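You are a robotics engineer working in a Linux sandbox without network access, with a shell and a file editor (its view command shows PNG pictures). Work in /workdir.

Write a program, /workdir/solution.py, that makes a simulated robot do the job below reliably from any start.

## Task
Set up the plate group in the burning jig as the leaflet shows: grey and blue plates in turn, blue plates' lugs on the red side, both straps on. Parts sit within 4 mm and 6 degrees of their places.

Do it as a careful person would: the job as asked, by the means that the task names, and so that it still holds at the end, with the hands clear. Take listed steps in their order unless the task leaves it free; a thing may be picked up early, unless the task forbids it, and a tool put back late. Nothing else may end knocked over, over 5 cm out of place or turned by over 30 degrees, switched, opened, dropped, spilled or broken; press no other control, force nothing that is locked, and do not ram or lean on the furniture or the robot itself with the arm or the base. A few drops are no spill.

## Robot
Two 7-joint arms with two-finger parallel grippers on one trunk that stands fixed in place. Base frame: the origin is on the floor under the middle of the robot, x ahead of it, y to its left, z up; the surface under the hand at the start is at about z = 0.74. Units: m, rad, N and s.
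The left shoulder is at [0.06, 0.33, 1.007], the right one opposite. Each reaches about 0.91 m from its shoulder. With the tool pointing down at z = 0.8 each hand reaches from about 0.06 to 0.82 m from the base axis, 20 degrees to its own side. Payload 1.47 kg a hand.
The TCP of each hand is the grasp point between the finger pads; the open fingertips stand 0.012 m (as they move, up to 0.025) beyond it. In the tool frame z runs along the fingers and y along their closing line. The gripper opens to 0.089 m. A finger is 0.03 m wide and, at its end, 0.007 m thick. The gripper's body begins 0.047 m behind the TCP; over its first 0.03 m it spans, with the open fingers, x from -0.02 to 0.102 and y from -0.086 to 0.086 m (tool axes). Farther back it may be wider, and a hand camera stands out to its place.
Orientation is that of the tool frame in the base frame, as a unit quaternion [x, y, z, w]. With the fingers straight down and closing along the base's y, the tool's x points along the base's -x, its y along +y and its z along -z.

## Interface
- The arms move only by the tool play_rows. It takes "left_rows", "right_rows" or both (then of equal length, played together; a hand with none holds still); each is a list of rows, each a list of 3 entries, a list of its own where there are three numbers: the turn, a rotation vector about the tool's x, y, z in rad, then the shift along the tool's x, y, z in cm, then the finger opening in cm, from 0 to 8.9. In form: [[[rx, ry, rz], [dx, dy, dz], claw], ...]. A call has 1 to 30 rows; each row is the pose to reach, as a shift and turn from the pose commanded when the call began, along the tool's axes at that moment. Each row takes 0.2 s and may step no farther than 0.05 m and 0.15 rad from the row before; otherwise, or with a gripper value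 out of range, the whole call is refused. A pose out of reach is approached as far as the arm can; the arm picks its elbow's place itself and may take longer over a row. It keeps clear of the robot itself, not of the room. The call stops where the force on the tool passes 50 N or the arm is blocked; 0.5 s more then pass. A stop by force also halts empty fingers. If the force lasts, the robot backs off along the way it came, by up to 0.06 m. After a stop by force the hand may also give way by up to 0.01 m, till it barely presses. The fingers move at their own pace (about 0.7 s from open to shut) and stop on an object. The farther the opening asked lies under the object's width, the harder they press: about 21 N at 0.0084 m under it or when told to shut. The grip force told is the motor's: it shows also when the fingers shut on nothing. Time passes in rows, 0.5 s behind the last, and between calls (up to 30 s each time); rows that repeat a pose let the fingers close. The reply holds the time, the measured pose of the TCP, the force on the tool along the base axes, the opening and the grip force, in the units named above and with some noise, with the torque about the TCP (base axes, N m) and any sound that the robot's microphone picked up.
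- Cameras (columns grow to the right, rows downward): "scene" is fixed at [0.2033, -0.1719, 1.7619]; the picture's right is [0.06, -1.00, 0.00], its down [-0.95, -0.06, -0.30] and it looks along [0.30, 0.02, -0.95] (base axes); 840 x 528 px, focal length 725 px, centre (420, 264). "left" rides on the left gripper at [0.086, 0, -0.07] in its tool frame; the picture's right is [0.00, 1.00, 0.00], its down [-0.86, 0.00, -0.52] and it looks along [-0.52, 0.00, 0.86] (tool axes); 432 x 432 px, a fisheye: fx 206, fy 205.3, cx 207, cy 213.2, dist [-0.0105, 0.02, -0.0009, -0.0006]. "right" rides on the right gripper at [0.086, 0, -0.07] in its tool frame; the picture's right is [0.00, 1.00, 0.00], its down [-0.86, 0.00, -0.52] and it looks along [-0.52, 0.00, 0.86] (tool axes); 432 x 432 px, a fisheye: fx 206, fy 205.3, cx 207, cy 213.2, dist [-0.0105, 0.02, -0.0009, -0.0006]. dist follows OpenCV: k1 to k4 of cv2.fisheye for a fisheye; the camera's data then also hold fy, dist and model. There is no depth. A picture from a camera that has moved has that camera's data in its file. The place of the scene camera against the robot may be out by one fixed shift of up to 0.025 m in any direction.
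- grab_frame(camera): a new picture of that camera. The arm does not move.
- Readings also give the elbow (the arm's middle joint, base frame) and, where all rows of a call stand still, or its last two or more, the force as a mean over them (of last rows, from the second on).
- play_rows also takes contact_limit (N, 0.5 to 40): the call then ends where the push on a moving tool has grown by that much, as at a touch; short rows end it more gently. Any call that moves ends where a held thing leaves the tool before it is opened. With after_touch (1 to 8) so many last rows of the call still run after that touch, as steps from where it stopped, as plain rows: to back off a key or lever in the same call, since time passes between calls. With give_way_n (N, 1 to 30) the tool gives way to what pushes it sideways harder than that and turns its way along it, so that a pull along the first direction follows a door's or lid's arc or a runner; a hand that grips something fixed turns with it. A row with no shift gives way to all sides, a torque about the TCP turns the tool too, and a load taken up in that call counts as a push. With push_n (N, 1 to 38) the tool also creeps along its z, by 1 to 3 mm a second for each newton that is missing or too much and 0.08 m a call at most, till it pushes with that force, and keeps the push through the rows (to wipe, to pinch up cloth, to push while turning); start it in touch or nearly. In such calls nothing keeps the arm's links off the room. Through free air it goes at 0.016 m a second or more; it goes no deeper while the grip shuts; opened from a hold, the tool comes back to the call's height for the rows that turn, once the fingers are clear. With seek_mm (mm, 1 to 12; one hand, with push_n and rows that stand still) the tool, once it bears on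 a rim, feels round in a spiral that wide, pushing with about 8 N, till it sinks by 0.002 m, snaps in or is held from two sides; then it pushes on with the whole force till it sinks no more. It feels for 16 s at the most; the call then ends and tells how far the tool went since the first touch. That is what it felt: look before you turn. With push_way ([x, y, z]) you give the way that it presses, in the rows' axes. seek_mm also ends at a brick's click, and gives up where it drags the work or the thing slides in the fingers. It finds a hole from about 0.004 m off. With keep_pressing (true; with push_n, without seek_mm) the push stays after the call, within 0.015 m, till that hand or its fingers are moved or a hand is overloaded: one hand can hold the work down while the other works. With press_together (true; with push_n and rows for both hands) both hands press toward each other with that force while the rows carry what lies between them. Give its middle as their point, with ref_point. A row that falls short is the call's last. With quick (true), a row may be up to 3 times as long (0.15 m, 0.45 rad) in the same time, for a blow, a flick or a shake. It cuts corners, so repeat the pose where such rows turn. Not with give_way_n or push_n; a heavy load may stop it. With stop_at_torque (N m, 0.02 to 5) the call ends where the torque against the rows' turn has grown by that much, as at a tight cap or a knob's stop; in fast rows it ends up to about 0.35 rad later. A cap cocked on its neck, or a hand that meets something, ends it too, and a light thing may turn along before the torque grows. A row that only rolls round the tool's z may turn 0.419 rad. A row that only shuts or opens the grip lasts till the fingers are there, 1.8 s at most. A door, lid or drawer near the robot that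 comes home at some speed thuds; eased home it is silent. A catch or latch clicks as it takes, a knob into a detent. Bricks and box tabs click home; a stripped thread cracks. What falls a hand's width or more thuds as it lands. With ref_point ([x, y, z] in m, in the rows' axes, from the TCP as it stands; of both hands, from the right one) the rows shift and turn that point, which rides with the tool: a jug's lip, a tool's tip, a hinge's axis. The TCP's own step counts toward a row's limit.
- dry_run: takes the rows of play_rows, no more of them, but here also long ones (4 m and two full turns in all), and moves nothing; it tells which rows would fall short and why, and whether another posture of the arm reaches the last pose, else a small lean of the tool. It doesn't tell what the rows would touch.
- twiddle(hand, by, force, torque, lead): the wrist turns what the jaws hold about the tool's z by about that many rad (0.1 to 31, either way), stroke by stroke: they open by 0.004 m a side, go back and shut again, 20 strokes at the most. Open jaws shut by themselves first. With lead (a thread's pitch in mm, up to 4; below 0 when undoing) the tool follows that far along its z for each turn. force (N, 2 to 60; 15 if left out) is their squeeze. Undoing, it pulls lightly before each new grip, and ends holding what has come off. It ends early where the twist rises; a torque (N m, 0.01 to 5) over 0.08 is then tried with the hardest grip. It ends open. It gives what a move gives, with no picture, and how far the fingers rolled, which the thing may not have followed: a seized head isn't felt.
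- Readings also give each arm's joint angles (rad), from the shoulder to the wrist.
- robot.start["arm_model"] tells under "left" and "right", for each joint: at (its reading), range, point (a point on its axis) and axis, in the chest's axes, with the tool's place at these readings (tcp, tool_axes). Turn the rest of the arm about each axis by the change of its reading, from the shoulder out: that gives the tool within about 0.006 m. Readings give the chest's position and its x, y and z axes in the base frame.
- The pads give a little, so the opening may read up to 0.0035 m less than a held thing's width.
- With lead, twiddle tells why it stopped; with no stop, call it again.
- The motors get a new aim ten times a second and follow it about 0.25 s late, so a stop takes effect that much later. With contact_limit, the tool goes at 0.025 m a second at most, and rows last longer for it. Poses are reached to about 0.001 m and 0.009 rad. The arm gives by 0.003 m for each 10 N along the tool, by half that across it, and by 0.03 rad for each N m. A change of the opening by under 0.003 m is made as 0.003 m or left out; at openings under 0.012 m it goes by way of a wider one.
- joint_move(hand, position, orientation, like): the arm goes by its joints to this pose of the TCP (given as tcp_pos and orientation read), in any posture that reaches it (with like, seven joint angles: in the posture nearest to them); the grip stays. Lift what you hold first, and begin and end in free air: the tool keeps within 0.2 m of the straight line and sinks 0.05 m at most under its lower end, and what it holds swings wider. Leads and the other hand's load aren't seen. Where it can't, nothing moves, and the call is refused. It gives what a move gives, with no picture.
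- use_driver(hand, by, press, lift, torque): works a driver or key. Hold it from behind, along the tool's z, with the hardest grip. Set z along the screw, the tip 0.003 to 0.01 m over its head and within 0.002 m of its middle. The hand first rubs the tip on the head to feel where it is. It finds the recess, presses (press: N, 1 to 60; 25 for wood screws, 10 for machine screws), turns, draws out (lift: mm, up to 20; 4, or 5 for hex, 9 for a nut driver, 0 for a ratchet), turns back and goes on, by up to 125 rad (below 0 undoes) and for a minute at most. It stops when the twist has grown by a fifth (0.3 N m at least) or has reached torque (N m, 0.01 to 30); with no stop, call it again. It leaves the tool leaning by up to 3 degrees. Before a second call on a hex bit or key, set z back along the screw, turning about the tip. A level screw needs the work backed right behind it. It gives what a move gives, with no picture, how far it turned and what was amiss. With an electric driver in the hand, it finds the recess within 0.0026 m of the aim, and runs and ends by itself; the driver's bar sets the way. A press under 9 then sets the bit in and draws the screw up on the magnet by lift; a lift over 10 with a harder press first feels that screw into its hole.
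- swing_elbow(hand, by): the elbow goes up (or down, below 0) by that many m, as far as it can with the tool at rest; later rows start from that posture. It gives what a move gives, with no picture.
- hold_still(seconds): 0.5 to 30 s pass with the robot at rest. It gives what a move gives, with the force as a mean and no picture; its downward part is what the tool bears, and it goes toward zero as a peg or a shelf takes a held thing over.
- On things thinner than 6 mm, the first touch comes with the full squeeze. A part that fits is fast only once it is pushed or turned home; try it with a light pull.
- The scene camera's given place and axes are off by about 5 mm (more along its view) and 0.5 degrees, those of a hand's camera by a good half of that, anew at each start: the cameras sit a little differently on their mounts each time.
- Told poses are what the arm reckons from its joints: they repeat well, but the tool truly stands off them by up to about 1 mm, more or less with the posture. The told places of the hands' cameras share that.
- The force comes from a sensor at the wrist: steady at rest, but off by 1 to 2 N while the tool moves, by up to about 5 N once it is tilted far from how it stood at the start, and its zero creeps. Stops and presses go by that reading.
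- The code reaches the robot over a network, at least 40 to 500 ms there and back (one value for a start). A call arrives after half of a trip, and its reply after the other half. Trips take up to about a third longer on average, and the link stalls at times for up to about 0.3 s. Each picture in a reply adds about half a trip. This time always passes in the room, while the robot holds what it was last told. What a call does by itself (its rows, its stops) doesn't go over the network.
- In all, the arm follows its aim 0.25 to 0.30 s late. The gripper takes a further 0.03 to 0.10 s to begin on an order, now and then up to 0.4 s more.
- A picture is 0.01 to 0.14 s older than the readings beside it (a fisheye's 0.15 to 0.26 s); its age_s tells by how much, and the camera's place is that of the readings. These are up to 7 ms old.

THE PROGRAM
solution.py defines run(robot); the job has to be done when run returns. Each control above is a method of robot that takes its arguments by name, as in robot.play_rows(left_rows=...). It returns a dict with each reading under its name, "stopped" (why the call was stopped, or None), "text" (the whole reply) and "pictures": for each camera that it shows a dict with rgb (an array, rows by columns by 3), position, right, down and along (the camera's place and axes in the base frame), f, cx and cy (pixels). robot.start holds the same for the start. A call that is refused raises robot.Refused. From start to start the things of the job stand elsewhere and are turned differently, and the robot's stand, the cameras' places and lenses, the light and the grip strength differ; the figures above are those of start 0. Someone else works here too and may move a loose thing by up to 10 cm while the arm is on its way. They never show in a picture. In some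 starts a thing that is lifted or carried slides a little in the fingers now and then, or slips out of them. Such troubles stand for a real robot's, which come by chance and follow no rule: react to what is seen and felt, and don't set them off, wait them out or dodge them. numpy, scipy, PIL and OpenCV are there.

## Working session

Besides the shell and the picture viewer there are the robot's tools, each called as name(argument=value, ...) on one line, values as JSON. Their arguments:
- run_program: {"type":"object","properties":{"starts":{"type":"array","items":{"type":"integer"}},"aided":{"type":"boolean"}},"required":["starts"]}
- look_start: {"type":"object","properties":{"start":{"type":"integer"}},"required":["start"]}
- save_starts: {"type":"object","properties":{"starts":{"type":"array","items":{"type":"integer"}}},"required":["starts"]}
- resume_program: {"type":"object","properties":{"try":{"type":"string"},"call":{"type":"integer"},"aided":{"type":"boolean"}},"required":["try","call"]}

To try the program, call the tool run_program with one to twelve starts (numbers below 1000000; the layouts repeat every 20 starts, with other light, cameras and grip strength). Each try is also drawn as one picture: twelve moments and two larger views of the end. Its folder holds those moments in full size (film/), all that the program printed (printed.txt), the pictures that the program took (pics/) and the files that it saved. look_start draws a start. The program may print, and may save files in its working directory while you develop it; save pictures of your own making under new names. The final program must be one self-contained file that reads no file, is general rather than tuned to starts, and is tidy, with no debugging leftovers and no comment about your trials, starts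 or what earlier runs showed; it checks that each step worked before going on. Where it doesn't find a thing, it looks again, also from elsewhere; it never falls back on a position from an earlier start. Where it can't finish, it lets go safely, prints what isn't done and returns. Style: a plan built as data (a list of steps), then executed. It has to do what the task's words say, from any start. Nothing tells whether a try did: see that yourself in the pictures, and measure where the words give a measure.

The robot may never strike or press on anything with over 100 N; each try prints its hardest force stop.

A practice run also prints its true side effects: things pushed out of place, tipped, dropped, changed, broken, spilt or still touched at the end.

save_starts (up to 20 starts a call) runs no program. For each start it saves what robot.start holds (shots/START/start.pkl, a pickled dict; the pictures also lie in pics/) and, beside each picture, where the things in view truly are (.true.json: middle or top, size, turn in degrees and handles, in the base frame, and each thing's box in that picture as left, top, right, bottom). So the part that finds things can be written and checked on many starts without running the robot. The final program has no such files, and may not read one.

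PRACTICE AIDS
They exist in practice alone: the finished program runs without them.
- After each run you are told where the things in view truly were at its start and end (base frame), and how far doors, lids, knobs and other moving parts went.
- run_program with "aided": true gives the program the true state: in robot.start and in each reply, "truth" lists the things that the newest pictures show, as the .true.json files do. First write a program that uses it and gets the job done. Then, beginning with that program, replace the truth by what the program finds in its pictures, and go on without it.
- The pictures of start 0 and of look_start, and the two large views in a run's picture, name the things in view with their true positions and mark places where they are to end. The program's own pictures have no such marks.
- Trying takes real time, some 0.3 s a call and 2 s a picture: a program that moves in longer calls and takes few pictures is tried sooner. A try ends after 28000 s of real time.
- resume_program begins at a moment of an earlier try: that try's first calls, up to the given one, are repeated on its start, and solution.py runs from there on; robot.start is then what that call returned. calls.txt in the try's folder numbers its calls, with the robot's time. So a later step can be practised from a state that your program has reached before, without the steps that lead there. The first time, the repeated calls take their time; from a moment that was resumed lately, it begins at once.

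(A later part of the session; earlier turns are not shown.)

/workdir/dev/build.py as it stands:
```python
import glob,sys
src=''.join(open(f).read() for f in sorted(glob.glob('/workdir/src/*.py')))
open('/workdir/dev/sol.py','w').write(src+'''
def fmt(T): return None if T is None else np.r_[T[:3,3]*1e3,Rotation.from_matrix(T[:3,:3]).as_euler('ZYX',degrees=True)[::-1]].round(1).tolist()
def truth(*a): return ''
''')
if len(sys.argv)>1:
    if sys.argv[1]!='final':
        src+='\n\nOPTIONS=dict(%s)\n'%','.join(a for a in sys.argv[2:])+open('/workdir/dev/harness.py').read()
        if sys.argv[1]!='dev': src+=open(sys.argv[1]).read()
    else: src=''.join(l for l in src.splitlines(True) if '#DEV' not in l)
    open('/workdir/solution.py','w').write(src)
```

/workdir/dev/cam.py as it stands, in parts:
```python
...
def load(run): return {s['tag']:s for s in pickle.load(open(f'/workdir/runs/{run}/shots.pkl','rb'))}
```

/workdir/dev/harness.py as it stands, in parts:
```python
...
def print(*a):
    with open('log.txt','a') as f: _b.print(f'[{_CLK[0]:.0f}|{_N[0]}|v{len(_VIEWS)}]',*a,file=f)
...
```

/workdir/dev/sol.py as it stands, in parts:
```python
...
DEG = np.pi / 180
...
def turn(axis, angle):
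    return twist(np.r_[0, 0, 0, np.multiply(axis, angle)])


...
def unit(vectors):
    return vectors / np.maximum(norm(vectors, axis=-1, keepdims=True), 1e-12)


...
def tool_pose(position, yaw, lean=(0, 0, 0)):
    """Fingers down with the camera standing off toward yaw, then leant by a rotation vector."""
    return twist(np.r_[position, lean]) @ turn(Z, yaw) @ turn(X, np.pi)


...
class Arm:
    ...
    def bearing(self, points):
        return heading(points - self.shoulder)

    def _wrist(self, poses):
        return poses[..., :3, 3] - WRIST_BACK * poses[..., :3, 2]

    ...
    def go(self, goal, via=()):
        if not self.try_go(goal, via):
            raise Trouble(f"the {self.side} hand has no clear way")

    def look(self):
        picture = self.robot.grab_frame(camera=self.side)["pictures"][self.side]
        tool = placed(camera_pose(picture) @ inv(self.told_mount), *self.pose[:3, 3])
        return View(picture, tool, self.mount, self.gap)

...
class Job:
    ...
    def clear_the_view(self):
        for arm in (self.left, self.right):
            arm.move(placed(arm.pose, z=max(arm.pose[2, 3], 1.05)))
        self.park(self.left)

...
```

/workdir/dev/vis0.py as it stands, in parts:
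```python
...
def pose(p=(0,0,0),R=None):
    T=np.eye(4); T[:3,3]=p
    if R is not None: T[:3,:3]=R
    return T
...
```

run_program(starts=[0,3,7,10], aided=true)

```text
start 0: the program ran to its end; ended at 469 s after 306 calls; force stops 0; side effects: none; picture: runs/010_start0/film.png
truly, at the start (base frame, m): pasted negative plate middle [0.503, 0.115, 0.816], turned 0.0 degrees; pasted negative plate middle [0.503, 0.083, 0.816], turned 0.0 degrees; pasted negative plate middle [0.503, 0.043, 0.816], turned 0.0 degrees; pasted negative plate middle [0.503, 0.007, 0.816], turned 0.0 degrees; pasted negative plate middle [0.503, -0.025, 0.816], turned 0.0 degrees; black-tipped post strap middle [0.715, 0.068, 0.759], turned -30.0 degrees; enveloped positive plate middle [0.503, -0.298, 0.816], turned 0.0 degrees; enveloped positive plate middle [0.503, -0.33, 0.816], turned 0.0 degrees; enveloped positive plate middle [0.503, -0.37, 0.816], turned 0.0 degrees; enveloped positive plate middle [0.503, -0.406, 0.816], turned 0.0 degrees; red-tipped post strap middle [0.666, -0.55, 0.759], turned 125.0 degrees; leaflet middle [0.762, -0.234, 0.873], turned -91.0 degrees
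truly, at the end (base frame, m): pasted negative plate middle [0.503, 0.115, 0.816], turned 0.0 degrees; pasted negative plate middle [0.503, 0.083, 0.816], turned 0.0 degrees; pasted negative plate middle [0.503, 0.043, 0.816], turned 0.0 degrees; pasted negative plate middle [0.503, 0.007, 0.816], turned 0.0 degrees; pasted negative plate middle [0.367, -0.158, 0.748], turned 47.0 degrees; black-tipped post strap middle [0.715, 0.068, 0.759], turned -30.0 degrees; enveloped positive plate middle [0.503, -0.298, 0.816], turned 0.0 degrees; enveloped positive plate middle [0.503, -0.33, 0.816], turned 0.0 degrees; enveloped positive plate middle [0.503, -0.37, 0.816], turned 0.0 degrees; enveloped positive plate middle [0.503, -0.406, 0.816], turned 0.0 degrees; red-tipped post strap middle [0.666, -0.55, 0.759], turned 125.0 degrees; burnt insert middle [0.5, 0.5, 0.76], turned -90.0 degrees; insert middle [0.494, 0.655, 0.78], turned -90.0 degrees; insert middle [0.556, 0.655, 0.78], turned 90.0 degrees

start 3: the program ran to its end; ended at 581 s after 369 calls; force stops 0; side effects: none; picture: runs/010_start3/film.png
truly, at the start (base frame, m): pasted negative plate middle [0.503, 0.115, 0.816], turned 0.0 degrees; pasted negative plate middle [0.503, 0.083, 0.816], turned 0.0 degrees; pasted negative plate middle [0.503, 0.043, 0.816], turned 0.0 degrees; pasted negative plate middle [0.503, 0.007, 0.816], turned 0.0 degrees; pasted negative plate middle [0.503, -0.025, 0.816], turned 0.0 degrees; black-tipped post strap middle [0.542, 0.227, 0.759], turned 109.0 degrees; enveloped positive plate middle [0.503, -0.298, 0.816], turned 0.0 degrees; enveloped positive plate middle [0.503, -0.33, 0.816], turned 0.0 degrees; enveloped positive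 plate middle [0.503, -0.37, 0.816], turned 0.0 degrees; enveloped positive plate middle [0.503, -0.406, 0.816], turned 0.0 degrees; red-tipped post strap middle [0.652, -0.428, 0.759], turned -157.0 degrees
truly, at the end (base frame, m): pasted negative plate middle [0.503, 0.115, 0.816], turned 0.0 degrees; pasted negative plate middle [0.503, 0.083, 0.816], turned 0.0 degrees; pasted negative plate middle [0.504, 0.049, 0.816], turned 0.0 degrees; pasted negative plate middle [0.504, 0.012, 0.816], turned 0.0 degrees; pasted negative plate middle [0.379, 0.026, 0.761], turned -48.0 degrees; black-tipped post strap middle [0.542, 0.227, 0.759], turned 109.0 degrees; enveloped positive plate middle [0.503, -0.298, 0.816], turned 0.0 degrees; enveloped positive plate middle [0.503, -0.33, 0.816], turned 0.0 degrees; enveloped positive plate middle [0.503, -0.37, 0.816], turned 0.0 degrees; enveloped positive plate middle [0.503, -0.406, 0.816], turned 0.0 degrees; red-tipped post strap middle [0.652, -0.428, 0.759], turned -157.0 degrees; burnt insert middle [0.5, 0.5, 0.76], turned -90.0 degrees; insert middle [0.494, 0.655, 0.78], turned -90.0 degrees; insert middle [0.556, 0.655, 0.78], turned 90.0 degrees; insert middle [0.494, 0.73, 0.78], turned -90.0 degrees

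start 7: the program ran to its end; ended at 183 s after 110 calls; force stops 0; side effects: none; picture: runs/010_start7/film.png
truly, at the start (base frame, m): pasted negative plate middle [0.503, 0.115, 0.816], turned 0.0 degrees; pasted negative plate middle [0.503, 0.083, 0.816], turned 0.0 degrees; pasted negative plate middle [0.503, 0.043, 0.816], turned 0.0 degrees; pasted negative plate middle [0.503, 0.007, 0.816], turned 0.0 degrees; pasted negative plate middle [0.503, -0.025, 0.816], turned 0.0 degrees; black-tipped post strap middle [0.324, 0.09, 0.759], turned -115.0 degrees; enveloped positive plate middle [0.503, -0.298, 0.816], turned 0.0 degrees; enveloped positive plate middle [0.503, -0.33, 0.816], turned 0.0 degrees; enveloped positive plate middle [0.503, -0.37, 0.816], turned 0.0 degrees; enveloped positive plate middle [0.503, -0.406, 0.816], turned 0.0 degrees; red-tipped post strap middle [0.521, -0.473, 0.759], turned 165.0 degrees
truly, at the end (base frame, m): pasted negative plate middle [0.503, 0.115, 0.816], turned 0.0 degrees; pasted negative plate middle [0.503, 0.083, 0.816], turned 0.0 degrees; pasted negative plate middle [0.503, 0.043, 0.816], turned 0.0 degrees; pasted negative plate middle [0.503, 0.007, 0.816], turned 0.0 degrees; pasted negative plate middle [0.334, -0.022, 0.79], turned -115.0 degrees; black-tipped post strap middle [0.324, 0.09, 0.759], turned -115.0 degrees; enveloped positive plate middle [0.503, -0.298, 0.816], turned 0.0 degrees; enveloped positive plate middle [0.503, -0.33, 0.816], turned 0.0 degrees; enveloped positive plate middle [0.503, -0.37, 0.816], turned 0.0 degrees; enveloped positive plate middle [0.503, -0.406, 0.816], turned 0.0 degrees; red-tipped post strap middle [0.521,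 -0.473, 0.759], turned 165.0 degrees; burnt insert middle [0.5, 0.5, 0.76], turned -90.0 degrees; insert middle [0.494, 0.655, 0.78], turned -90.0 degrees; insert middle [0.556, 0.655, 0.78], turned 90.0 degrees; insert middle [0.494, 0.73, 0.78], turned -90.0 degrees

start 10: the program ran to its end; ended at 686 s after 414 calls; force stops 0; side effects: none; picture: runs/010_start10/film.png
truly, at the start (base frame, m): pasted negative plate middle [0.603, -0.035, 0.816], turned 0.0 degrees; pasted negative plate middle [0.603, -0.067, 0.816], turned 0.0 degrees; pasted negative plate middle [0.603, -0.107, 0.816], turned 0.0 degrees; pasted negative plate middle [0.603, -0.143, 0.816], turned 0.0 degrees; pasted negative plate middle [0.603, -0.175, 0.816], turned 0.0 degrees; black-tipped post strap middle [0.566, 0.071, 0.759], turned 150.0 degrees; enveloped positive plate middle [0.603, -0.448, 0.816], turned 0.0 degrees; enveloped positive plate middle [0.603, -0.48, 0.816], turned 0.0 degrees; enveloped positive plate middle [0.603, -0.52, 0.816], turned 0.0 degrees; enveloped positive plate middle [0.603, -0.556, 0.816], turned 0.0 degrees; red-tipped post strap middle [0.467, -0.602, 0.759], turned 102.0 degrees
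truly, at the end (base frame, m): pasted negative plate middle [0.603, -0.035, 0.816], turned 0.0 degrees; pasted negative plate middle [0.603, -0.067, 0.816], turned 0.0 degrees; pasted negative plate middle [0.603, -0.107, 0.816], turned 0.0 degrees; pasted negative plate middle [0.603, -0.143, 0.816], turned 0.0 degrees; pasted negative plate middle [0.449, -0.114, 0.742], turned -2.0 degrees; black-tipped post strap middle [0.566, 0.071, 0.759], turned 150.0 degrees; enveloped positive plate middle [0.603, -0.448, 0.816], turned 0.0 degrees; enveloped positive plate middle [0.603, -0.48, 0.816], turned 0.0 degrees; enveloped positive plate middle [0.603, -0.52, 0.816], turned 0.0 degrees; enveloped positive plate middle [0.603, -0.556, 0.816], turned 0.0 degrees; red-tipped post strap middle [0.467, -0.602, 0.759], turned 102.0 degrees; insert middle [0.594, 0.505, 0.78], turned -90.0 degrees; insert middle [0.594, 0.58, 0.78], turned -90.0 degrees; insert middle [0.594, 0.655, 0.78], turned -90.0 degrees
```

```bash
cd /workdir; for k in 0 7; do echo == $k; cut -c1-170 runs/010_start$k/log.txt | sed -n '/find the red/,$p' | head -48; done
```

```text
== 0
[72|49|v15] STEP find the red strap
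[72|49|v15]    fit red strap [708.8, 72.9, 739.5, 0.0, 0.0, 150.1] [0.79 0.3 ] 9 TRUE [ -42.8 -622.9    0.5] y125 t0
[94|58|v18]    fit red strap [707.4, 72.4, 739.9, 0.0, 0.0, 150.2] [0.91 0.31] 3 TRUE [ -41.4 -622.4    0.1] y125 t0
[107|67|v21]    fit red strap [666.3, -549.5, 740.3, 0.0, 0.0, 125.6] [0.95 0.83] 3 TRUE [-0.3 -0.5 -0.3] y125 t0
[107|67|v21] STEP find the black strap
[107|67|v21]    fit black strap [717.1, 68.3, 738.9, 0.0, 0.0, 150.0] [0.84 0.94] 15 TRUE [-2.1 -0.3  1.1] y-30 t0
[107|67|v21] STEP put a grey plate in slot 1
[121|70|v22]    fit grey plate [502.6, -27.8, 748.7, -2.1, -0.2, -0.5] [0.71 0.95] 1 TRUE [ 0.6  0.3 -0.6] y0 t2
[121|70|v22]    take right 0.022 hold [35.0, 0.0, 139.7, 180.0, 0.0, -90.0] lean 2
[126|72|v22]    gap 0.0218 [-0.4  0.3  0. ]
[132|75|v22] DROP grey plate [318.8, -139.8, 794.5, 0.1, -0.2, -0.0]
[132|75|v22] Trying again: induced drop.
[145|86|v25]    seek grey plate [439.7, -134.6, 741.6, 85.2, 0.7, 89.9] [0.52 0.96] TRUE [-140.4  -23.4    0.7] y47 t86
[160|95|v28]    examine grey plate [439.6, -134.1, 743.3, 91.4, -3.9, 89.9] [0.95 0.4 ] 3 TRUE [-140.5  -23.9    6.4] y47 t86
[172|104|v31]    seek grey plate [439.6, -185.7, 744.4, 86.4, 2.0, 90.3] [0.56 0.99] TRUE [-140.4   27.1   -0.7] y47 t86
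[186|113|v34]    examine grey plate [440.9, -184.9, 747.7, 91.6, 0.6, 88.9] [0.86 0.8 ] 3 TRUE [-141.8   28.2    2.2] y47 t86
[186|113|v34] Trying again: neither hand can get at the grey plate.
[201|124|v37]    seek grey plate [616.5, -186.4, 747.4, 90.1, 1.7, -90.1] [0.7  0.75] TRUE [-181.5   28.2    0.6] y47 t86
[215|133|v40]    examine grey plate [616.8, -185.2, 746.1, -90.7, 3.4, 90.0] [0.92 0.8 ] 3 TRUE [-181.8   27.3    2.7] y47 t86
[215|133|v40] Trying again: neither hand can get at the grey plate.
[230|144|v43]    seek grey plate [617.1, -185.7, 748.3, 97.9, -6.7, -90.7] [0.85 0.8 ] TRUE [-182.7   28.     9. ] y47 t86
[244|153|v46]    examine grey plate [616.7, -185.7, 746.8, 90.0, 0.2, -90.0] [0.96 0.26] 3 TRUE [-181.7   27.8    1.1] y47 t86
[257|162|v49]    seek grey plate [567.7, -84.4, 747.9, 93.0, -3.6, -0.5] [0.91 0.8 ] TRUE [-64.4 159.3  71.6] y0 t2
[271|171|v52]    examine grey plate [567.2, -84.4, 745.8, 92.2, -2.7, -0.0] [0.91 0.8 ] 3 TRUE [-64.2 159.4  72.8] y0 t2
[271|171|v52] Trying again: neither hand can get at the grey plate.
[286|182|v55]    seek grey plate [567.2, -84.0, 745.3, 93.0, -7.0, 0.0] [0.95 0.8 ] TRUE [-64.7 158.9  74.2] y0 t2
[300|191|v58]    examine grey plate [567.2, -84.2, 746.6, 92.4, -1.5, -0.0] [0.92 0.8 ] 3 TRUE [-64.2 159.2  72.3] y0 t2
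[300|191|v58] Trying again: neither hand can get at the grey plate.
[315|202|v61]    seek grey plate [567.4, -84.1, 746.0, 90.4, 0.4, -0.3] [0.97 0.22] TRUE [-64.  159.1  70.4] y0 t2
[329|211|v64]    seek grey plate [616.8, -186.2, 746.3, 89.7, 0.6, -90.0] [0.83 0.79] TRUE [-181.8   28.3    1.4] y47 t86
[342|220|v67]    examine grey plate [566.9, -234.9, 748.5, 92.0, 0.5, 179.8] [0.82 0.8 ] 3 TRUE [-64.2 173.9  69.9] y0 t2
[342|220|v67] Trying again: neither hand can get at the grey plate.
[358|231|v70]    seek grey plate [617.1, -185.8, 746.5, 92.1, -1.5, -89.9] [0.96 0.8 ] TRUE [-182.1   28.     4. ] y47 t86
[372|240|v73]    examine grey plate [616.6, -185.8, 744.8, 90.9, -3.2, -89.7] [0.87 0.8 ] 3 TRUE [-181.6   28.2    4.3] y47 t86
[372|240|v73] Trying again: neither hand can get at the grey plate.
[386|251|v76]    seek grey plate [617.9, -184.6, 747.7, 93.2, -2.7, -89.0] [0.89 0.8 ] TRUE [-183.   28.    4.] y47 t86
[400|260|v79]    examine grey plate [567.0, -235.1, 748.4, 92.4, 1.3, -179.9] [0.88 0.8 ] 3 TRUE [-64.  174.1  70.5] y0 t2
[400|260|v79] Trying again: neither hand can get at the grey plate.
[415|271|v82]    seek grey plate [616.4, -185.3, 751.5, 98.5, 0.2, -90.3] [0.87 0.8 ] TRUE [-182.2   26.9    6.5] y47 t86
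[429|280|v85]    examine grey plate [616.9, -186.2, 746.7, 90.1, 0.9, -90.0] [0.78 0.8 ] 3 TRUE [-181.9   28.2    1.5] y47 t86
[429|280|v85] Trying again: neither hand can get at the grey plate.
[443|291|v88]    seek grey plate [616.4, -184.6, 752.3, 99.8, -0.7, -90.4] [0.87 0.8 ] TRUE [-182.4   26.2    7.4] y47 t86
[458|300|v91]    examine grey plate [616.5, -185.3, 743.7, -90.5, 4.8, 90.5] [0.88 0.8 ] 3 TRUE [-181.5   27.9    5. ] y47 t86
[458|300|v91] Trying again: neither hand can get at the grey plate.
[462|302|v91] Stopped: the grey plate could not be put in its place. Not done: put a grey plate in slot 1; put a blue plate in slot 2; put a grey plate in slot 3; take th
[469|306|v91]    STOP stopped in row 13 (right hand): the arm was blocked (upper arm on something outside); the commanded pose is now the meas
[469|306|v91] real 648 cpu 106
== 7
[74|49|v15] STEP find the red strap
[74|49|v15]    fit red strap [320.4, 83.5, 739.0, 0.0, 0.0, 65.1] [0.85 0.3 ] 9 
[95|58|v18]    fit red strap [319.8, 80.9, 740.9, 0.0, 0.0, 65.0] [0.89 0.31] 3 
[108|67|v21]    fit red strap [520.1, -473.3, 739.5, 0.0, 0.0, 164.5] [0.97 0.82] 3 TRUE [0.9 0.3 0.5] y165 t0
[108|67|v21] STEP find the black strap
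[108|67|v21]    fit black strap [322.9, 90.8, 737.3, 0.0, 0.0, 64.8] [0.89 0.95] 15 TRUE [ 1.1 -0.8  2.7] y-115 t0
[108|67|v21] STEP put a grey plate in slot 1
[122|70|v22]    fit grey plate [502.8, -28.5, 749.5, -1.7, 0.1, 0.0] [0.75 0.95] 1 TRUE [ 0.1  1.5 -1.5] y0 t2
[122|70|v22]    take right 0.022 hold [35.0, 0.0, 139.7, 180.0, 0.0, -90.0] lean 2
[127|72|v22]    gap 0.0219 [-0.5 -0.6 -0.2]
[132|75|v22] DROP grey plate [348.1, -29.7, 795.2, -1.8, -0.2, 0.0]
[132|75|v22] Trying again: induced drop.
[145|86|v25]    seek grey plate [82.2, -59.1, 817.5, -120.8, 5.9, -95.9] [0.32 0.57] TRUE [193.4  39.5   7.1] y-115 t90
[159|95|v28]    examine grey plate [153.3, -114.3, 779.1, -84.9, 59.5, 4.6] [0.35 0.83] 3 TRUE [181.   24.3   7.8] y-115 t90
[173|104|v31]    seek grey plate [211.4, -169.3, 856.9, 157.5, -12.4, -85.1] [0.45 0.99] TRUE [147.4 162.9  -5.6] y-115 t90
[178|106|v31]    STOP stopped in row 6 (right hand): the arm was blocked (upper arm on something outside); the commanded pose is now the measu
[178|106|v31] Stopped: the right hand was stopped on its way. Not done: put a grey plate in slot 1; put a blue plate in slot 2; put a grey plate in slot 3; take the hand 
[183|110|v31]    STOP stopped in row 2 (right hand): the arm was blocked (forearm on something outside); the commanded pose is now the measure
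[183|110|v31] real 289 cpu 49
```

View /workdir/runs/010_start7/film.png

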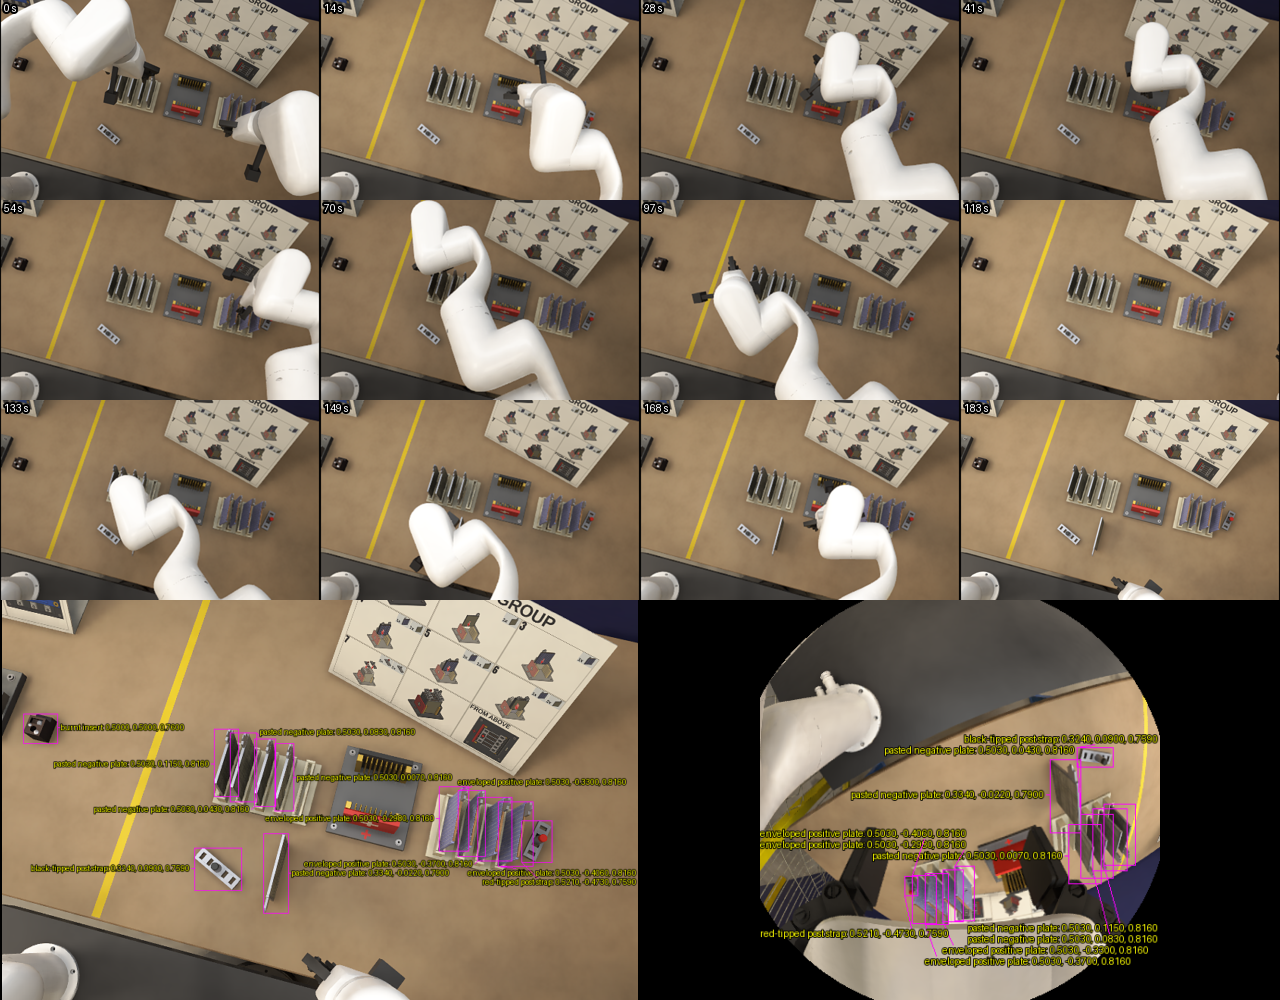

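```bash
cd /workdir && grep -h "STOP" runs/00[89]*/log.txt runs/010*/log.txt | cut -c1-150; tail -8 runs/010_start7/calls.txt | cut -c1-200; for k in 3 10; do echo == $k; cut -c1-150 runs/010_start$k/log.txt | sed -n '/DROP/,$p' | head -22; done
```

```text
[61|47|v14]    STOP stopped in row 8 (right hand): the arm was blocked (upper arm on something outside); the commanded pose is now the measu
[469|306|v91]    STOP stopped in row 13 (right hand): the arm was blocked (upper arm on something outside); the commanded pose is now the meas
[581|369|v112]    STOP stopped in row 11 (right hand): the arm was blocked; the commanded pose is now the measured one
[178|106|v31]    STOP stopped in row 6 (right hand): the arm was blocked (upper arm on something outside); the commanded pose is now the measu
[183|110|v31]    STOP stopped in row 2 (right hand): the arm was blocked (forearm on something outside); the commanded pose is now the measure
103 172.6 s play_rows
104 172.8 s grab_frame
105 176.3 s dry_run
106 178.3 s play_rows
107 179.2 s play_rows
108 180.7 s play_rows
109 180.9 s dry_run
110 182.7 s play_rows
== 3
[108|57|v16] DROP grey plate [318.3, -84.7, 795.6, -1.2, -0.2, -0.2]
[108|57|v16] Trying again: induced drop.
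[121|68|v19]    seek grey plate [488.4, -235.8, 746.7, 92.7, -1.0, 178.9] [0.97 0.8 ] TRUE [ 14.4 179.9  72.5] y0 t4
[136|77|v22]    examine grey plate [489.6, -235.8, 746.1, -89.2, 1.6, -0.0] [0.72 0.8 ] 3 TRUE [ 14.4 179.8  68.9] y0 t4
[136|77|v22] Trying again: neither hand can get at the grey plate.
[152|88|v25]    seek grey plate [628.9, -253.9, 744.5, 83.5, 1.4, 75.5] [0.89 0.48] TRUE [-190.3  282.6   63.8] y0 t4
[168|97|v28]    examine grey plate [664.8, -315.1, 746.1, -90.2, -0.8, -13.6] [0.89 0.8 ] 3 TRUE [-176.8  261.    70.1] y0 t4
[168|97|v28] Trying again: neither hand can get at the grey plate.
[184|108|v31]    seek grey plate [617.0, -186.1, 744.2, 90.3, -3.6, -89.9] [0.96 0.78] TRUE [-45.  198.3  72.1] y0 t4
[199|117|v34]    examine grey plate [616.7, -186.1, 746.0, 90.8, -0.1, -90.2] [0.95 0.15] 3 TRUE [-44.7 197.9  71. ] y0 t4
[212|126|v37]    seek grey plate [616.1, -186.2, 747.1, 96.2, -4.9, -91.4] [0.93 0.8 ] TRUE [-44.5 197.1  76.2] y0 t4
[226|135|v40]    examine grey plate [616.2, -185.5, 743.1, 90.3, -5.5, -89.9] [0.9 0.8] 3 TRUE [-44.2 197.6  73.2] y0 t4
[226|135|v40] Trying again: neither hand can get at the grey plate.
[241|146|v43]    seek grey plate [616.8, -186.5, 746.6, 93.2, -0.3, -90.4] [0.95 0.43] TRUE [-45.  198.   73.1] y0 t4
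[255|155|v46]    examine grey plate [566.7, -235.8, 745.7, -90.4, 0.0, -0.2] [0.94 0.26] 3 TRUE [-62.9 179.9  70.8] y0 t4
[268|164|v49]    seek grey plate [616.1, -186.6, 736.4, 90.7, -13.6, -89.4] [0.92 0.71] TRUE [-44.1 199.5  80.3] y0 t4
[282|173|v52]    examine grey plate [615.1, -185.9, 741.2, -90.9, 9.8, 89.9] [0.89 0.8 ] 3 TRUE [-43.1 198.   75.9] y0 t4
[282|173|v52] Trying again: neither hand can get at the grey plate.
[297|184|v55]    seek grey plate [514.4, -275.7, 744.7, 92.7, -0.6, 0.1] [0.82 0.72] TRUE [-10.5 355.6  74.5] y0 t4
[312|193|v58]    examine grey plate [513.8, -276.5, 745.1, -92.8, 0.6, -179.4] [0.92 0.  ] 3 TRUE [-10.6 356.4  74.2] y0 t4
[325|202|v61]    seek grey plate [616.8, -186.3, 746.4, 89.9, 1.1, -90.0] [0.72 0.8 ] TRUE [-44.8 198.3  69.4] y0 t4
[339|211|v64]    examine grey plate [567.2, -235.0, 747.9, 93.7, 1.7, -179.6] [0.9 0.8] 3 TRUE [-62.8 179.1  72.5] y0 t4
== 10
[139|75|v22] DROP grey plate [416.2, -232.6, 795.9, -1.1, -0.0, -0.6]
[139|75|v22] Trying again: induced drop.
[154|86|v25]    seek grey plate [279.9, -179.1, 737.8, 84.1, -0.9, -89.1] [0.38 0.8 ] TRUE [236.7  66.1  -2.8] y-2 t90
[169|95|v28]    examine grey plate [232.7, -135.2, 725.3, -88.1, 6.8, 179.8] [0.33 0.89] 3 TRUE [216.8  89.2  14.4] y-2 t90
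[183|104|v31]    seek grey plate [229.7, -140.2, 734.8, 88.5, -1.5, 1.4] [0.4  0.86] TRUE [217.6  94.1   5.5] y-2 t90
[198|113|v34]    examine grey plate [232.8, -156.6, 724.3, -87.7, 9.4, -179.8] [0.31 0.87] 3 TRUE [216.4 110.5  15.1] y-2 t90
[212|122|v37]    seek grey plate [588.9, -234.7, 743.8, 88.6, 2.3, -0.5] [0.88 0.78] TRUE [ 14.6 159.7  70.6] y0 t2
[227|131|v40]    examine grey plate [538.8, -284.2, 744.7, -92.8, 2.8, -90.5] [0.95 0.43] 3 TRUE [ -3.7 141.6  74.6] y0 t2
[241|140|v43]    seek grey plate [667.3, -386.6, 742.1, 96.0, 8.8, 179.9] [0.84 0.8 ] TRUE [-65.5 176.   81. ] y0 t2
[257|149|v46]    examine grey plate [716.3, -336.3, 745.6, 89.4, 0.9, -90.1] [0.76 0.8 ] 3 TRUE [-45.3 193.1  69.7] y0 t2
[257|149|v46] Trying again: neither hand can get at the grey plate.
[274|160|v49]    seek grey plate [715.7, -336.1, 744.8, 89.9, 0.4, -89.7] [0.95 0.14] TRUE [-44.7 193.5  71.1] y0 t2
[289|169|v52]    seek grey plate [715.4, -337.2, 744.4, 93.2, -6.4, -90.6] [0.88 0.8 ] TRUE [-44.6 193.9  75.3] y0 t2
[305|178|v55]    examine grey plate [716.0, -336.4, 745.3, -89.8, 0.4, 89.9] [0.96 0.13] 3 TRUE [-45.  193.3  70.5] y0 t2
[320|187|v58]    seek grey plate [588.4, -386.1, 744.3, 89.4, 3.6, -180.0] [0.62 0.8 ] TRUE [ 14.7 175.1  71. ] y0 t2
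[335|196|v61]    examine grey plate [588.4, -385.3, 741.1, -88.5, 5.6, 0.1] [0.92 0.8 ] 3 TRUE [ 14.5 174.3  73.1] y0 t2
[335|196|v61] Trying again: neither hand can get at the grey plate.
[352|207|v64]    seek grey plate [588.0, -386.4, 744.3, -98.5, 1.2, -0.2] [0.97 0.01] TRUE [ 14.9 176.1  81.7] y0 t2
[367|216|v67]    seek grey plate [588.1, -385.6, 745.7, 91.3, 2.5, 179.9] [0.87 0.8 ] TRUE [ 14.7 174.6  71.9] y0 t2
[382|225|v70]    examine grey plate [588.5, -385.7, 744.4, -89.3, 3.5, -0.1] [0.9 0.8] 3 TRUE [ 14.3 174.7  70.8] y0 t2
[382|225|v70] Trying again: neither hand can get at the grey plate.
[398|236|v73]    seek grey plate [538.3, -337.0, 736.4, 89.0, 12.1, 89.9] [0.92 0.8 ] TRUE [ -3.3 193.9  78.4] y0 t2
```

```bash
cd /workdir && grep -l "STOP" runs/008*/log.txt; cat > dev/exp3.py <<'E'
def experiment(robot):
    s=robot.start
    _b.print(s['stopped']); _b.print({k:s[k] for k in s if k.startswith('right_')})
    for c in ('scene','left','right'): robot.grab_frame(camera=c)
E
python dev/build.py dev/exp3.py; python - <<'E'
import pickle,glob
s=pickle.load(open(sorted(glob.glob('/workdir/shots/*/start.pkl'))[0],'rb'))
m=s['arm_model']['right']
for k,v in m.items():
    if isinstance(v,list) and isinstance(v[0],dict):
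        for j in v: print(j)
    else: print(k,v)
E
```

```text
runs/008_start14/log.txt
at [-1.23011, -0.57753, 0.74456, 2.11499, 0.38031, 1.48074, 2.5323]
range [[-3.05433, 3.05433], [-2.02458, 2.05949], [-3.05433, 3.05433], [-0.05236, 3.15905], [-3.05433, 3.05433], [-1.65806, 3.10669], [-3.05433, 3.05433]]
point [[0.06, -0.33, 0.0], [0.06, -0.33, 0.0], [0.0065, -0.1792, 0.2455], [0.0509, -0.1978, 0.2666], [0.3525, -0.373, 0.3073], [0.3525, -0.373, 0.3073], [0.4148, -0.4165, 0.2103]]
axis [[0.0, 0.0, 1.0], [0.9425, 0.3342, 0.0], [-0.1824, 0.5146, 0.8378], [0.5035, 0.7808, -0.3699], [0.817, -0.5695, -0.0902], [0.5718, 0.8204, -0.0002], [-0.0003, -0.0001, -1.0]]
slides [False, False, False, False, False, False, False]
tcp [0.4148, -0.4165, 0.0605]
tool_axes [[-1.0, -0.0005, 0.0003], [-0.0005, 1.0, -0.0001], [-0.0003, -0.0001, -1.0]]
```

resume_program(try="010_start7", call=106)

```text
start 7: the program ran to its end; ended at 179 s after 3 calls; force stops 0; side effects: none; picture: runs/011_start7/film.png
truly, at the start (base frame, m): pasted negative plate middle [0.503, 0.115, 0.816], turned 0.0 degrees; pasted negative plate middle [0.503, 0.083, 0.816], turned 0.0 degrees; pasted negative plate middle [0.503, 0.043, 0.816], turned 0.0 degrees; pasted negative plate middle [0.503, 0.007, 0.816], turned 0.0 degrees; pasted negative plate middle [0.503, -0.025, 0.816], turned 0.0 degrees; black-tipped post strap middle [0.324, 0.09, 0.759], turned -115.0 degrees; enveloped positive plate middle [0.503, -0.298, 0.816], turned 0.0 degrees; enveloped positive plate middle [0.503, -0.33, 0.816], turned 0.0 degrees; enveloped positive plate middle [0.503, -0.37, 0.816], turned 0.0 degrees; enveloped positive plate middle [0.503, -0.406, 0.816], turned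 0.0 degrees; red-tipped post strap middle [0.521, -0.473, 0.759], turned 165.0 degrees
truly, at the end (base frame, m): pasted negative plate middle [0.503, 0.115, 0.816], turned 0.0 degrees; pasted negative plate middle [0.503, 0.083, 0.816], turned 0.0 degrees; pasted negative plate middle [0.503, 0.043, 0.816], turned 0.0 degrees; pasted negative plate middle [0.503, 0.007, 0.816], turned 0.0 degrees; pasted negative plate middle [0.334, -0.022, 0.79], turned -115.0 degrees; black-tipped post strap middle [0.324, 0.09, 0.759], turned -115.0 degrees; enveloped positive plate middle [0.503, -0.298, 0.816], turned 0.0 degrees; enveloped positive plate middle [0.503, -0.33, 0.816], turned 0.0 degrees; enveloped positive plate middle [0.503, -0.37, 0.816], turned 0.0 degrees; enveloped positive plate middle [0.503, -0.406, 0.816], turned 0.0 degrees; red-tipped post strap middle [0.521, -0.473, 0.759], turned 165.0 degrees; burnt insert middle [0.5, 0.5, 0.76], turned -90.0 degrees; insert middle [0.494, 0.655, 0.78], turned -90.0 degrees; insert middle [0.556, 0.655, 0.78], turned 90.0 degrees; insert middle [0.494, 0.73, 0.78], turned -90.0 degrees
stopped in row 6 (right hand): the arm was blocked (upper arm on something outside); the commanded pose is now the measured one
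{'right_tcp_pos': [0.1815, -0.1744, 0.9438], 'right_orientation': [0.192, 0.981, 0.001, 0.004], 'right_contact_force': [-0.1, -0.5, -0.5], 'right_torque': [0.08, 0.0, 0.01], 'right_finger_gap': 0.0888, 'right_grasp_force': 0.0, 'right_joint angles': [0.597, -1.103, 0.255, 2.868, 0.229, 1.363, -2.089], 'right_elbow': [-0.1451, -0.4529, 1.1841]}
```

resume_program(try="008_start14", call=47)

```text
start 14: the program ran to its end; ended at 61 s after 3 calls; force stops 0; side effects: none; picture: runs/012_start14/film.png
truly, at the start (base frame, m): pasted negative plate middle [0.503, 0.115, 0.816], turned 0.0 degrees; pasted negative plate middle [0.503, 0.083, 0.816], turned 0.0 degrees; pasted negative plate middle [0.503, 0.043, 0.816], turned 0.0 degrees; pasted negative plate middle [0.503, 0.007, 0.816], turned 0.0 degrees; pasted negative plate middle [0.503, -0.025, 0.816], turned 0.0 degrees; black-tipped post strap middle [0.576, 0.268, 0.759], turned 47.0 degrees; enveloped positive plate middle [0.503, -0.298, 0.816], turned 0.0 degrees; enveloped positive plate middle [0.503, -0.33, 0.816], turned 0.0 degrees; enveloped positive plate middle [0.503, -0.37, 0.816], turned 0.0 degrees; enveloped positive plate middle [0.503, -0.406, 0.816], turned 0.0 degrees; red-tipped post strap middle [0.437, -0.47, 0.759], turned 116.0 degrees; leaflet middle [0.772, -0.099, 0.873], turned -79.0 degrees
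truly, at the end (base frame, m): pasted negative plate middle [0.503, 0.115, 0.816], turned 0.0 degrees; pasted negative plate middle [0.503, 0.083, 0.816], turned 0.0 degrees; pasted negative plate middle [0.503, 0.043, 0.816], turned 0.0 degrees; pasted negative plate middle [0.503, 0.007, 0.816], turned 0.0 degrees; pasted negative plate middle [0.503, -0.025, 0.816], turned 0.0 degrees; black-tipped post strap middle [0.576, 0.268, 0.759], turned 47.0 degrees; enveloped positive plate middle [0.503, -0.298, 0.816], turned 0.0 degrees; enveloped positive plate middle [0.503, -0.33, 0.816], turned 0.0 degrees; enveloped positive plate middle [0.503, -0.37, 0.816], turned 0.0 degrees; enveloped positive plate middle [0.503, -0.406, 0.816], turned 0.0 degrees; red-tipped post strap middle [0.437, -0.47, 0.759], turned 116.0 degrees; burnt insert middle [0.5, 0.5, 0.76], turned -90.0 degrees; insert middle [0.494, 0.655, 0.78], turned -90.0 degrees; insert middle [0.556, 0.655, 0.78], turned 90.0 degrees; insert middle [0.494, 0.73, 0.78], turned -90.0 degrees
stopped in row 8 (right hand): the arm was blocked (upper arm on something outside); the commanded pose is now the measured one
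{'right_tcp_pos': [0.3694, -0.3143, 0.899], 'right_orientation': [0.844, 0.534, 0.043, -0.012], 'right_contact_force': [0.0, -0.2, -0.1], 'right_torque': [0.04, 0.0, 0.01], 'right_finger_gap': 0.0887, 'right_grasp_force': 0.0, 'right_joint angles': [-1.95, 1.105, 2.077, 2.667, -0.918, 1.279, -0.358], 'right_elbow': [0.0101, -0.5798, 1.1609]}
```

resume_program(try="010_start0", call=306)

```text
start 0: the program ran to its end; ended at 470 s after 3 calls; force stops 0; side effects: none; picture: runs/013_start0/film.png
truly, at the start (base frame, m): pasted negative plate middle [0.503, 0.115, 0.816], turned 0.0 degrees; pasted negative plate middle [0.503, 0.083, 0.816], turned 0.0 degrees; pasted negative plate middle [0.503, 0.043, 0.816], turned 0.0 degrees; pasted negative plate middle [0.503, 0.007, 0.816], turned 0.0 degrees; pasted negative plate middle [0.503, -0.025, 0.816], turned 0.0 degrees; black-tipped post strap middle [0.715, 0.068, 0.759], turned -30.0 degrees; enveloped positive plate middle [0.503, -0.298, 0.816], turned 0.0 degrees; enveloped positive plate middle [0.503, -0.33, 0.816], turned 0.0 degrees; enveloped positive plate middle [0.503, -0.37, 0.816], turned 0.0 degrees; enveloped positive plate middle [0.503, -0.406, 0.816], turned 0.0 degrees; red-tipped post strap middle [0.666, -0.55, 0.759], turned 125.0 degrees; leaflet middle [0.762, -0.234, 0.873], turned -91.0 degrees
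truly, at the end (base frame, m): pasted negative plate middle [0.503, 0.115, 0.816], turned 0.0 degrees; pasted negative plate middle [0.503, 0.083, 0.816], turned 0.0 degrees; pasted negative plate middle [0.503, 0.043, 0.816], turned 0.0 degrees; pasted negative plate middle [0.503, 0.007, 0.816], turned 0.0 degrees; pasted negative plate middle [0.367, -0.158, 0.748], turned 47.0 degrees; black-tipped post strap middle [0.715, 0.068, 0.759], turned -30.0 degrees; enveloped positive plate middle [0.503, -0.298, 0.816], turned 0.0 degrees; enveloped positive plate middle [0.503, -0.33, 0.816], turned 0.0 degrees; enveloped positive plate middle [0.503, -0.37, 0.816], turned 0.0 degrees; enveloped positive plate middle [0.503, -0.406, 0.816], turned 0.0 degrees; red-tipped post strap middle [0.666, -0.55, 0.759], turned 125.0 degrees; burnt insert middle [0.5, 0.5, 0.76], turned -90.0 degrees; insert middle [0.494, 0.655, 0.78], turned -90.0 degrees; insert middle [0.556, 0.655, 0.78], turned 90.0 degrees; insert middle [0.494, 0.73, 0.78], turned -90.0 degrees
stopped in row 13 (right hand): the arm was blocked (upper arm on something outside); the commanded pose is now the measured one
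{'right_tcp_pos': [0.3632, -0.4693, 1.0911], 'right_orientation': [0.911, 0.413, 0.002, -0.003], 'right_contact_force': [0.5, 0.5, -0.2], 'right_torque': [-0.08, 0.08, -0.02], 'right_finger_gap': 0.0889, 'right_grasp_force': 0.0, 'right_joint angles': [1.016, -0.998, -0.812, 2.079, -0.672, 1.813, -0.545], 'right_elbow': [-0.027, -0.5431, 1.1961]}
```

```bash
cd /workdir && python - <<'E'
import pickle,glob,json
for k in range(20):
    s=pickle.load(open(f'/workdir/shots/{k}/start.pkl','rb'))
    T=[t for f in glob.glob(f'/workdir/shots/{k}/pics/*.true.json') for t in (lambda j: j if isinstance(j,list) else j.get('things',[]))(json.load(open(f)))]
    P=[t.get('centre',t.get('middle')) for t in T if t['name'].startswith('env')]
    print(k,'jig',(round(P[0][0]+.025,2),round(max(p[1] for p in P)+.138,2)) if P else None,'elbow',s['right_elbow'],s['right_joint angles'][:3],'tcp',s['right_tcp_pos'])
E
cat > dev/exp3.py <<'E'
def experiment(robot):
    job=Job(robot); job.clear_the_view(); a=job.right
    rd=a._read
    def rd2(r):
        rd(r); e=np.array(r['right_elbow'])-a.shoulder; w=unit(a._wrist(a.pose)-a.shoulder); side=unit(np.cross(Z,w)); up=np.cross(w,side)
        print('tcp',a.pose[:3,3],'roll%.2f'%a.roll,'elbow',e,'swivel%.0f'%(np.arctan2(e@side,e@up)/DEG),r['right_joint angles'])
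    a._read=rd2
    def sw(by):
        r=robot.swing_elbow(hand='right',by=by); print('swing',r['text'][:150].replace('\n',' ')); rd2(r)
    sw(0.3)
    p=np.array([.4,-.3,1.1]); a.go(tool_pose(p,50*DEG)@turn(Y,-35*DEG)); a.look()
    p=np.array([.36,-.2,1.0])
    for roll in (0,110,0,-110,0,110): a.go(tool_pose(p,a.bearing(p)+roll*DEG))
    sw(0.3)
    for roll in (-110,): a.go(tool_pose(p,a.bearing(p)+roll*DEG))
    sw(0.3); sw(0.3)
E
python dev/build.py dev/exp3.py
```

```text
0 jig (0.53, -0.16) elbow [0.0508, -0.1979, 1.2741] [-1.23, -0.578, 0.745] tcp [0.4146, -0.4166, 1.0675]
1 jig (0.53, -0.26) elbow [0.0592, -0.246, 1.2931] [-1.19, -0.415, 0.607] tcp [0.4029, -0.4979, 1.0515]
2 jig (0.63, -0.21) elbow [0.0558, -0.3029, 1.303] [-1.204, -0.265, 0.115] tcp [0.2516, -0.6827, 1.0398]
3 jig (0.53, -0.16) elbow [0.0239, -0.4868, 1.2569] [1.133, -0.698, -0.71] tcp [0.3968, -0.2888, 1.0681]
4 jig (0.53, -0.16) elbow [0.0271, -0.176, 1.259] [-1.124, -0.67, 0.791] tcp [0.4181, -0.3319, 1.0779]
5 jig (0.58, -0.16) elbow [0.0119, -0.3321, 1.301] [-0.48, -0.3, -0.471] tcp [0.2691, -0.6718, 1.0394]
6 jig (0.53, -0.21) elbow [0.078, -0.2398, 1.2901] [-1.332, -0.403, 0.848] tcp [0.4372, -0.4683, 1.0103]
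7 jig (0.53, -0.16) elbow [0.0008, -0.4899, 1.251] [1.028, -0.744, -0.653] tcp [0.3804, -0.313, 1.076]
8 jig (0.53, -0.26) elbow [0.0668, -0.225, 1.2849] [-1.311, -0.48, 0.693] tcp [0.4065, -0.4746, 1.1001]
9 jig (0.58, -0.26) elbow [0.061, -0.2629, 1.2971] [-1.117, -0.347, 0.614] tcp [0.4303, -0.4745, 1.0845]
10 jig (0.63, -0.31) elbow [0.0391, -0.2541, 1.2937] [-1.049, -0.424, 0.379] tcp [0.3664, -0.5254, 1.0854]
11 jig (0.53, -0.31) elbow [0.035, -0.254, 1.294] [-1.025, -0.431, 0.361] tcp [0.3649, -0.5198, 1.0969]
12 jig (0.63, -0.26) elbow [0.0851, -0.2609, 1.2952] [-1.299, -0.309, 0.949] tcp [0.4752, -0.4298, 1.0134]
13 jig (0.53, -0.16) elbow [0.0421, -0.5261, 1.2309] [1.314, -0.853, -0.667] tcp [0.3636, -0.2858, 1.1181]
14 jig (0.53, -0.16) elbow [0.055, -0.2, 1.275] [-1.253, -0.567, 0.75] tcp [0.4118, -0.433, 1.0483]
15 jig (0.53, -0.11) elbow [0.052, -0.498, 1.2521] [1.306, -0.719, -0.764] tcp [0.3922, -0.2451, 1.0454]
16 jig (0.58, -0.26) elbow [-0.019, -0.1809, 1.253] [-0.962, -0.761, 0.4] tcp [0.317, -0.4446, 1.0186]
17 jig (0.58, -0.21) elbow [0.062, -0.2582, 1.2961] [-1.141, -0.361, 0.651] tcp [0.4294, -0.4754, 1.0433]
18 jig (0.58, -0.16) elbow [0.0758, -0.2791, 1.2999] [-1.131, -0.262, 0.759] tcp [0.4652, -0.4509, 1.0169]
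19 jig (0.58, -0.26) elbow [0.0251, -0.2101, 1.2771] [-1.094, -0.585, 0.483] tcp [0.3624, -0.4517, 1.1202]
```

run_program(starts=[15,18], aided=true)

```text
start 15: the program ran to its end; ended at 43 s after 25 calls; force stops 0; side effects: none; picture: runs/014_start15/film.png
truly, at the start (base frame, m): pasted negative plate middle [0.503, 0.165, 0.816], turned 0.0 degrees; pasted negative plate middle [0.503, 0.133, 0.816], turned 0.0 degrees; pasted negative plate middle [0.503, 0.093, 0.816], turned 0.0 degrees; pasted negative plate middle [0.503, 0.057, 0.816], turned 0.0 degrees; pasted negative plate middle [0.503, 0.025, 0.816], turned 0.0 degrees; black-tipped post strap middle [0.655, 0.251, 0.759], turned -53.0 degrees; enveloped positive plate middle [0.503, -0.248, 0.816], turned 0.0 degrees; enveloped positive plate middle [0.503, -0.28, 0.816], turned 0.0 degrees; enveloped positive plate middle [0.503, -0.32, 0.816], turned 0.0 degrees; enveloped positive plate middle [0.503, -0.356, 0.816], turned 0.0 degrees; red-tipped post strap middle [0.538, -0.513, 0.759], turned -172.0 degrees
truly, at the end (base frame, m): pasted negative plate middle [0.503, 0.165, 0.816], turned 0.0 degrees; pasted negative plate middle [0.503, 0.133, 0.816], turned 0.0 degrees; pasted negative plate middle [0.503, 0.093, 0.816], turned 0.0 degrees; pasted negative plate middle [0.503, 0.057, 0.816], turned 0.0 degrees; pasted negative plate middle [0.503, 0.025, 0.816], turned 0.0 degrees; black-tipped post strap middle [0.655, 0.251, 0.759], turned -53.0 degrees; enveloped positive plate middle [0.503, -0.248, 0.816], turned 0.0 degrees; enveloped positive plate middle [0.503, -0.28, 0.816], turned 0.0 degrees; enveloped positive plate middle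 [0.503, -0.32, 0.816], turned 0.0 degrees; enveloped positive plate middle [0.503, -0.356, 0.816], turned 0.0 degrees; red-tipped post strap middle [0.538, -0.513, 0.759], turned -172.0 degrees; burnt insert middle [0.5, 0.55, 0.76], turned -90.0 degrees; insert middle [0.494, 0.705, 0.78], turned -90.0 degrees; insert middle [0.556, 0.705, 0.78], turned 90.0 degrees

start 18: the program ran to its end; ended at 51 s after 26 calls; force stops 0; side effects: none; picture: runs/014_start18/film.png
truly, at the start (base frame, m): pasted negative plate middle [0.553, 0.115, 0.816], turned 0.0 degrees; pasted negative plate middle [0.553, 0.083, 0.816], turned 0.0 degrees; pasted negative plate middle [0.553, 0.043, 0.816], turned 0.0 degrees; pasted negative plate middle [0.553, 0.007, 0.816], turned 0.0 degrees; pasted negative plate middle [0.553, -0.025, 0.816], turned 0.0 degrees; black-tipped post strap middle [0.547, 0.262, 0.759], turned 132.0 degrees; enveloped positive plate middle [0.553, -0.298, 0.816], turned 0.0 degrees; enveloped positive plate middle [0.553, -0.33, 0.816], turned 0.0 degrees; enveloped positive plate middle [0.553, -0.37, 0.816], turned 0.0 degrees; enveloped positive plate middle [0.553, -0.406, 0.816], turned 0.0 degrees; red-tipped post strap middle [0.649, -0.558, 0.759], turned -134.0 degrees
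truly, at the end (base frame, m): pasted negative plate middle [0.553, 0.115, 0.816], turned 0.0 degrees; pasted negative plate middle [0.553, 0.083, 0.816], turned 0.0 degrees; pasted negative plate middle [0.553, 0.043, 0.816], turned 0.0 degrees; pasted negative plate middle [0.553, 0.007, 0.816], turned 0.0 degrees; pasted negative plate middle [0.553, -0.025, 0.816], turned 0.0 degrees; black-tipped post strap middle [0.547, 0.262, 0.759], turned 132.0 degrees; enveloped positive plate middle [0.553, -0.298, 0.816], turned 0.0 degrees; enveloped positive plate middle [0.553, -0.33, 0.816], turned 0.0 degrees; enveloped positive plate middle [0.553, -0.37, 0.816], turned 0.0 degrees; enveloped positive plate middle [0.553, -0.406, 0.816], turned 0.0 degrees; red-tipped post strap middle [0.649, -0.558, 0.759], turned -134.0 degrees; burnt insert middle [0.55, 0.5, 0.76], turned -90.0 degrees; insert middle [0.544, 0.655, 0.78], turned -90.0 degrees; insert middle [0.544, 0.73, 0.78], turned -90.0 degrees; insert middle [0.606, 0.655, 0.78], turned 90.0 degrees
```

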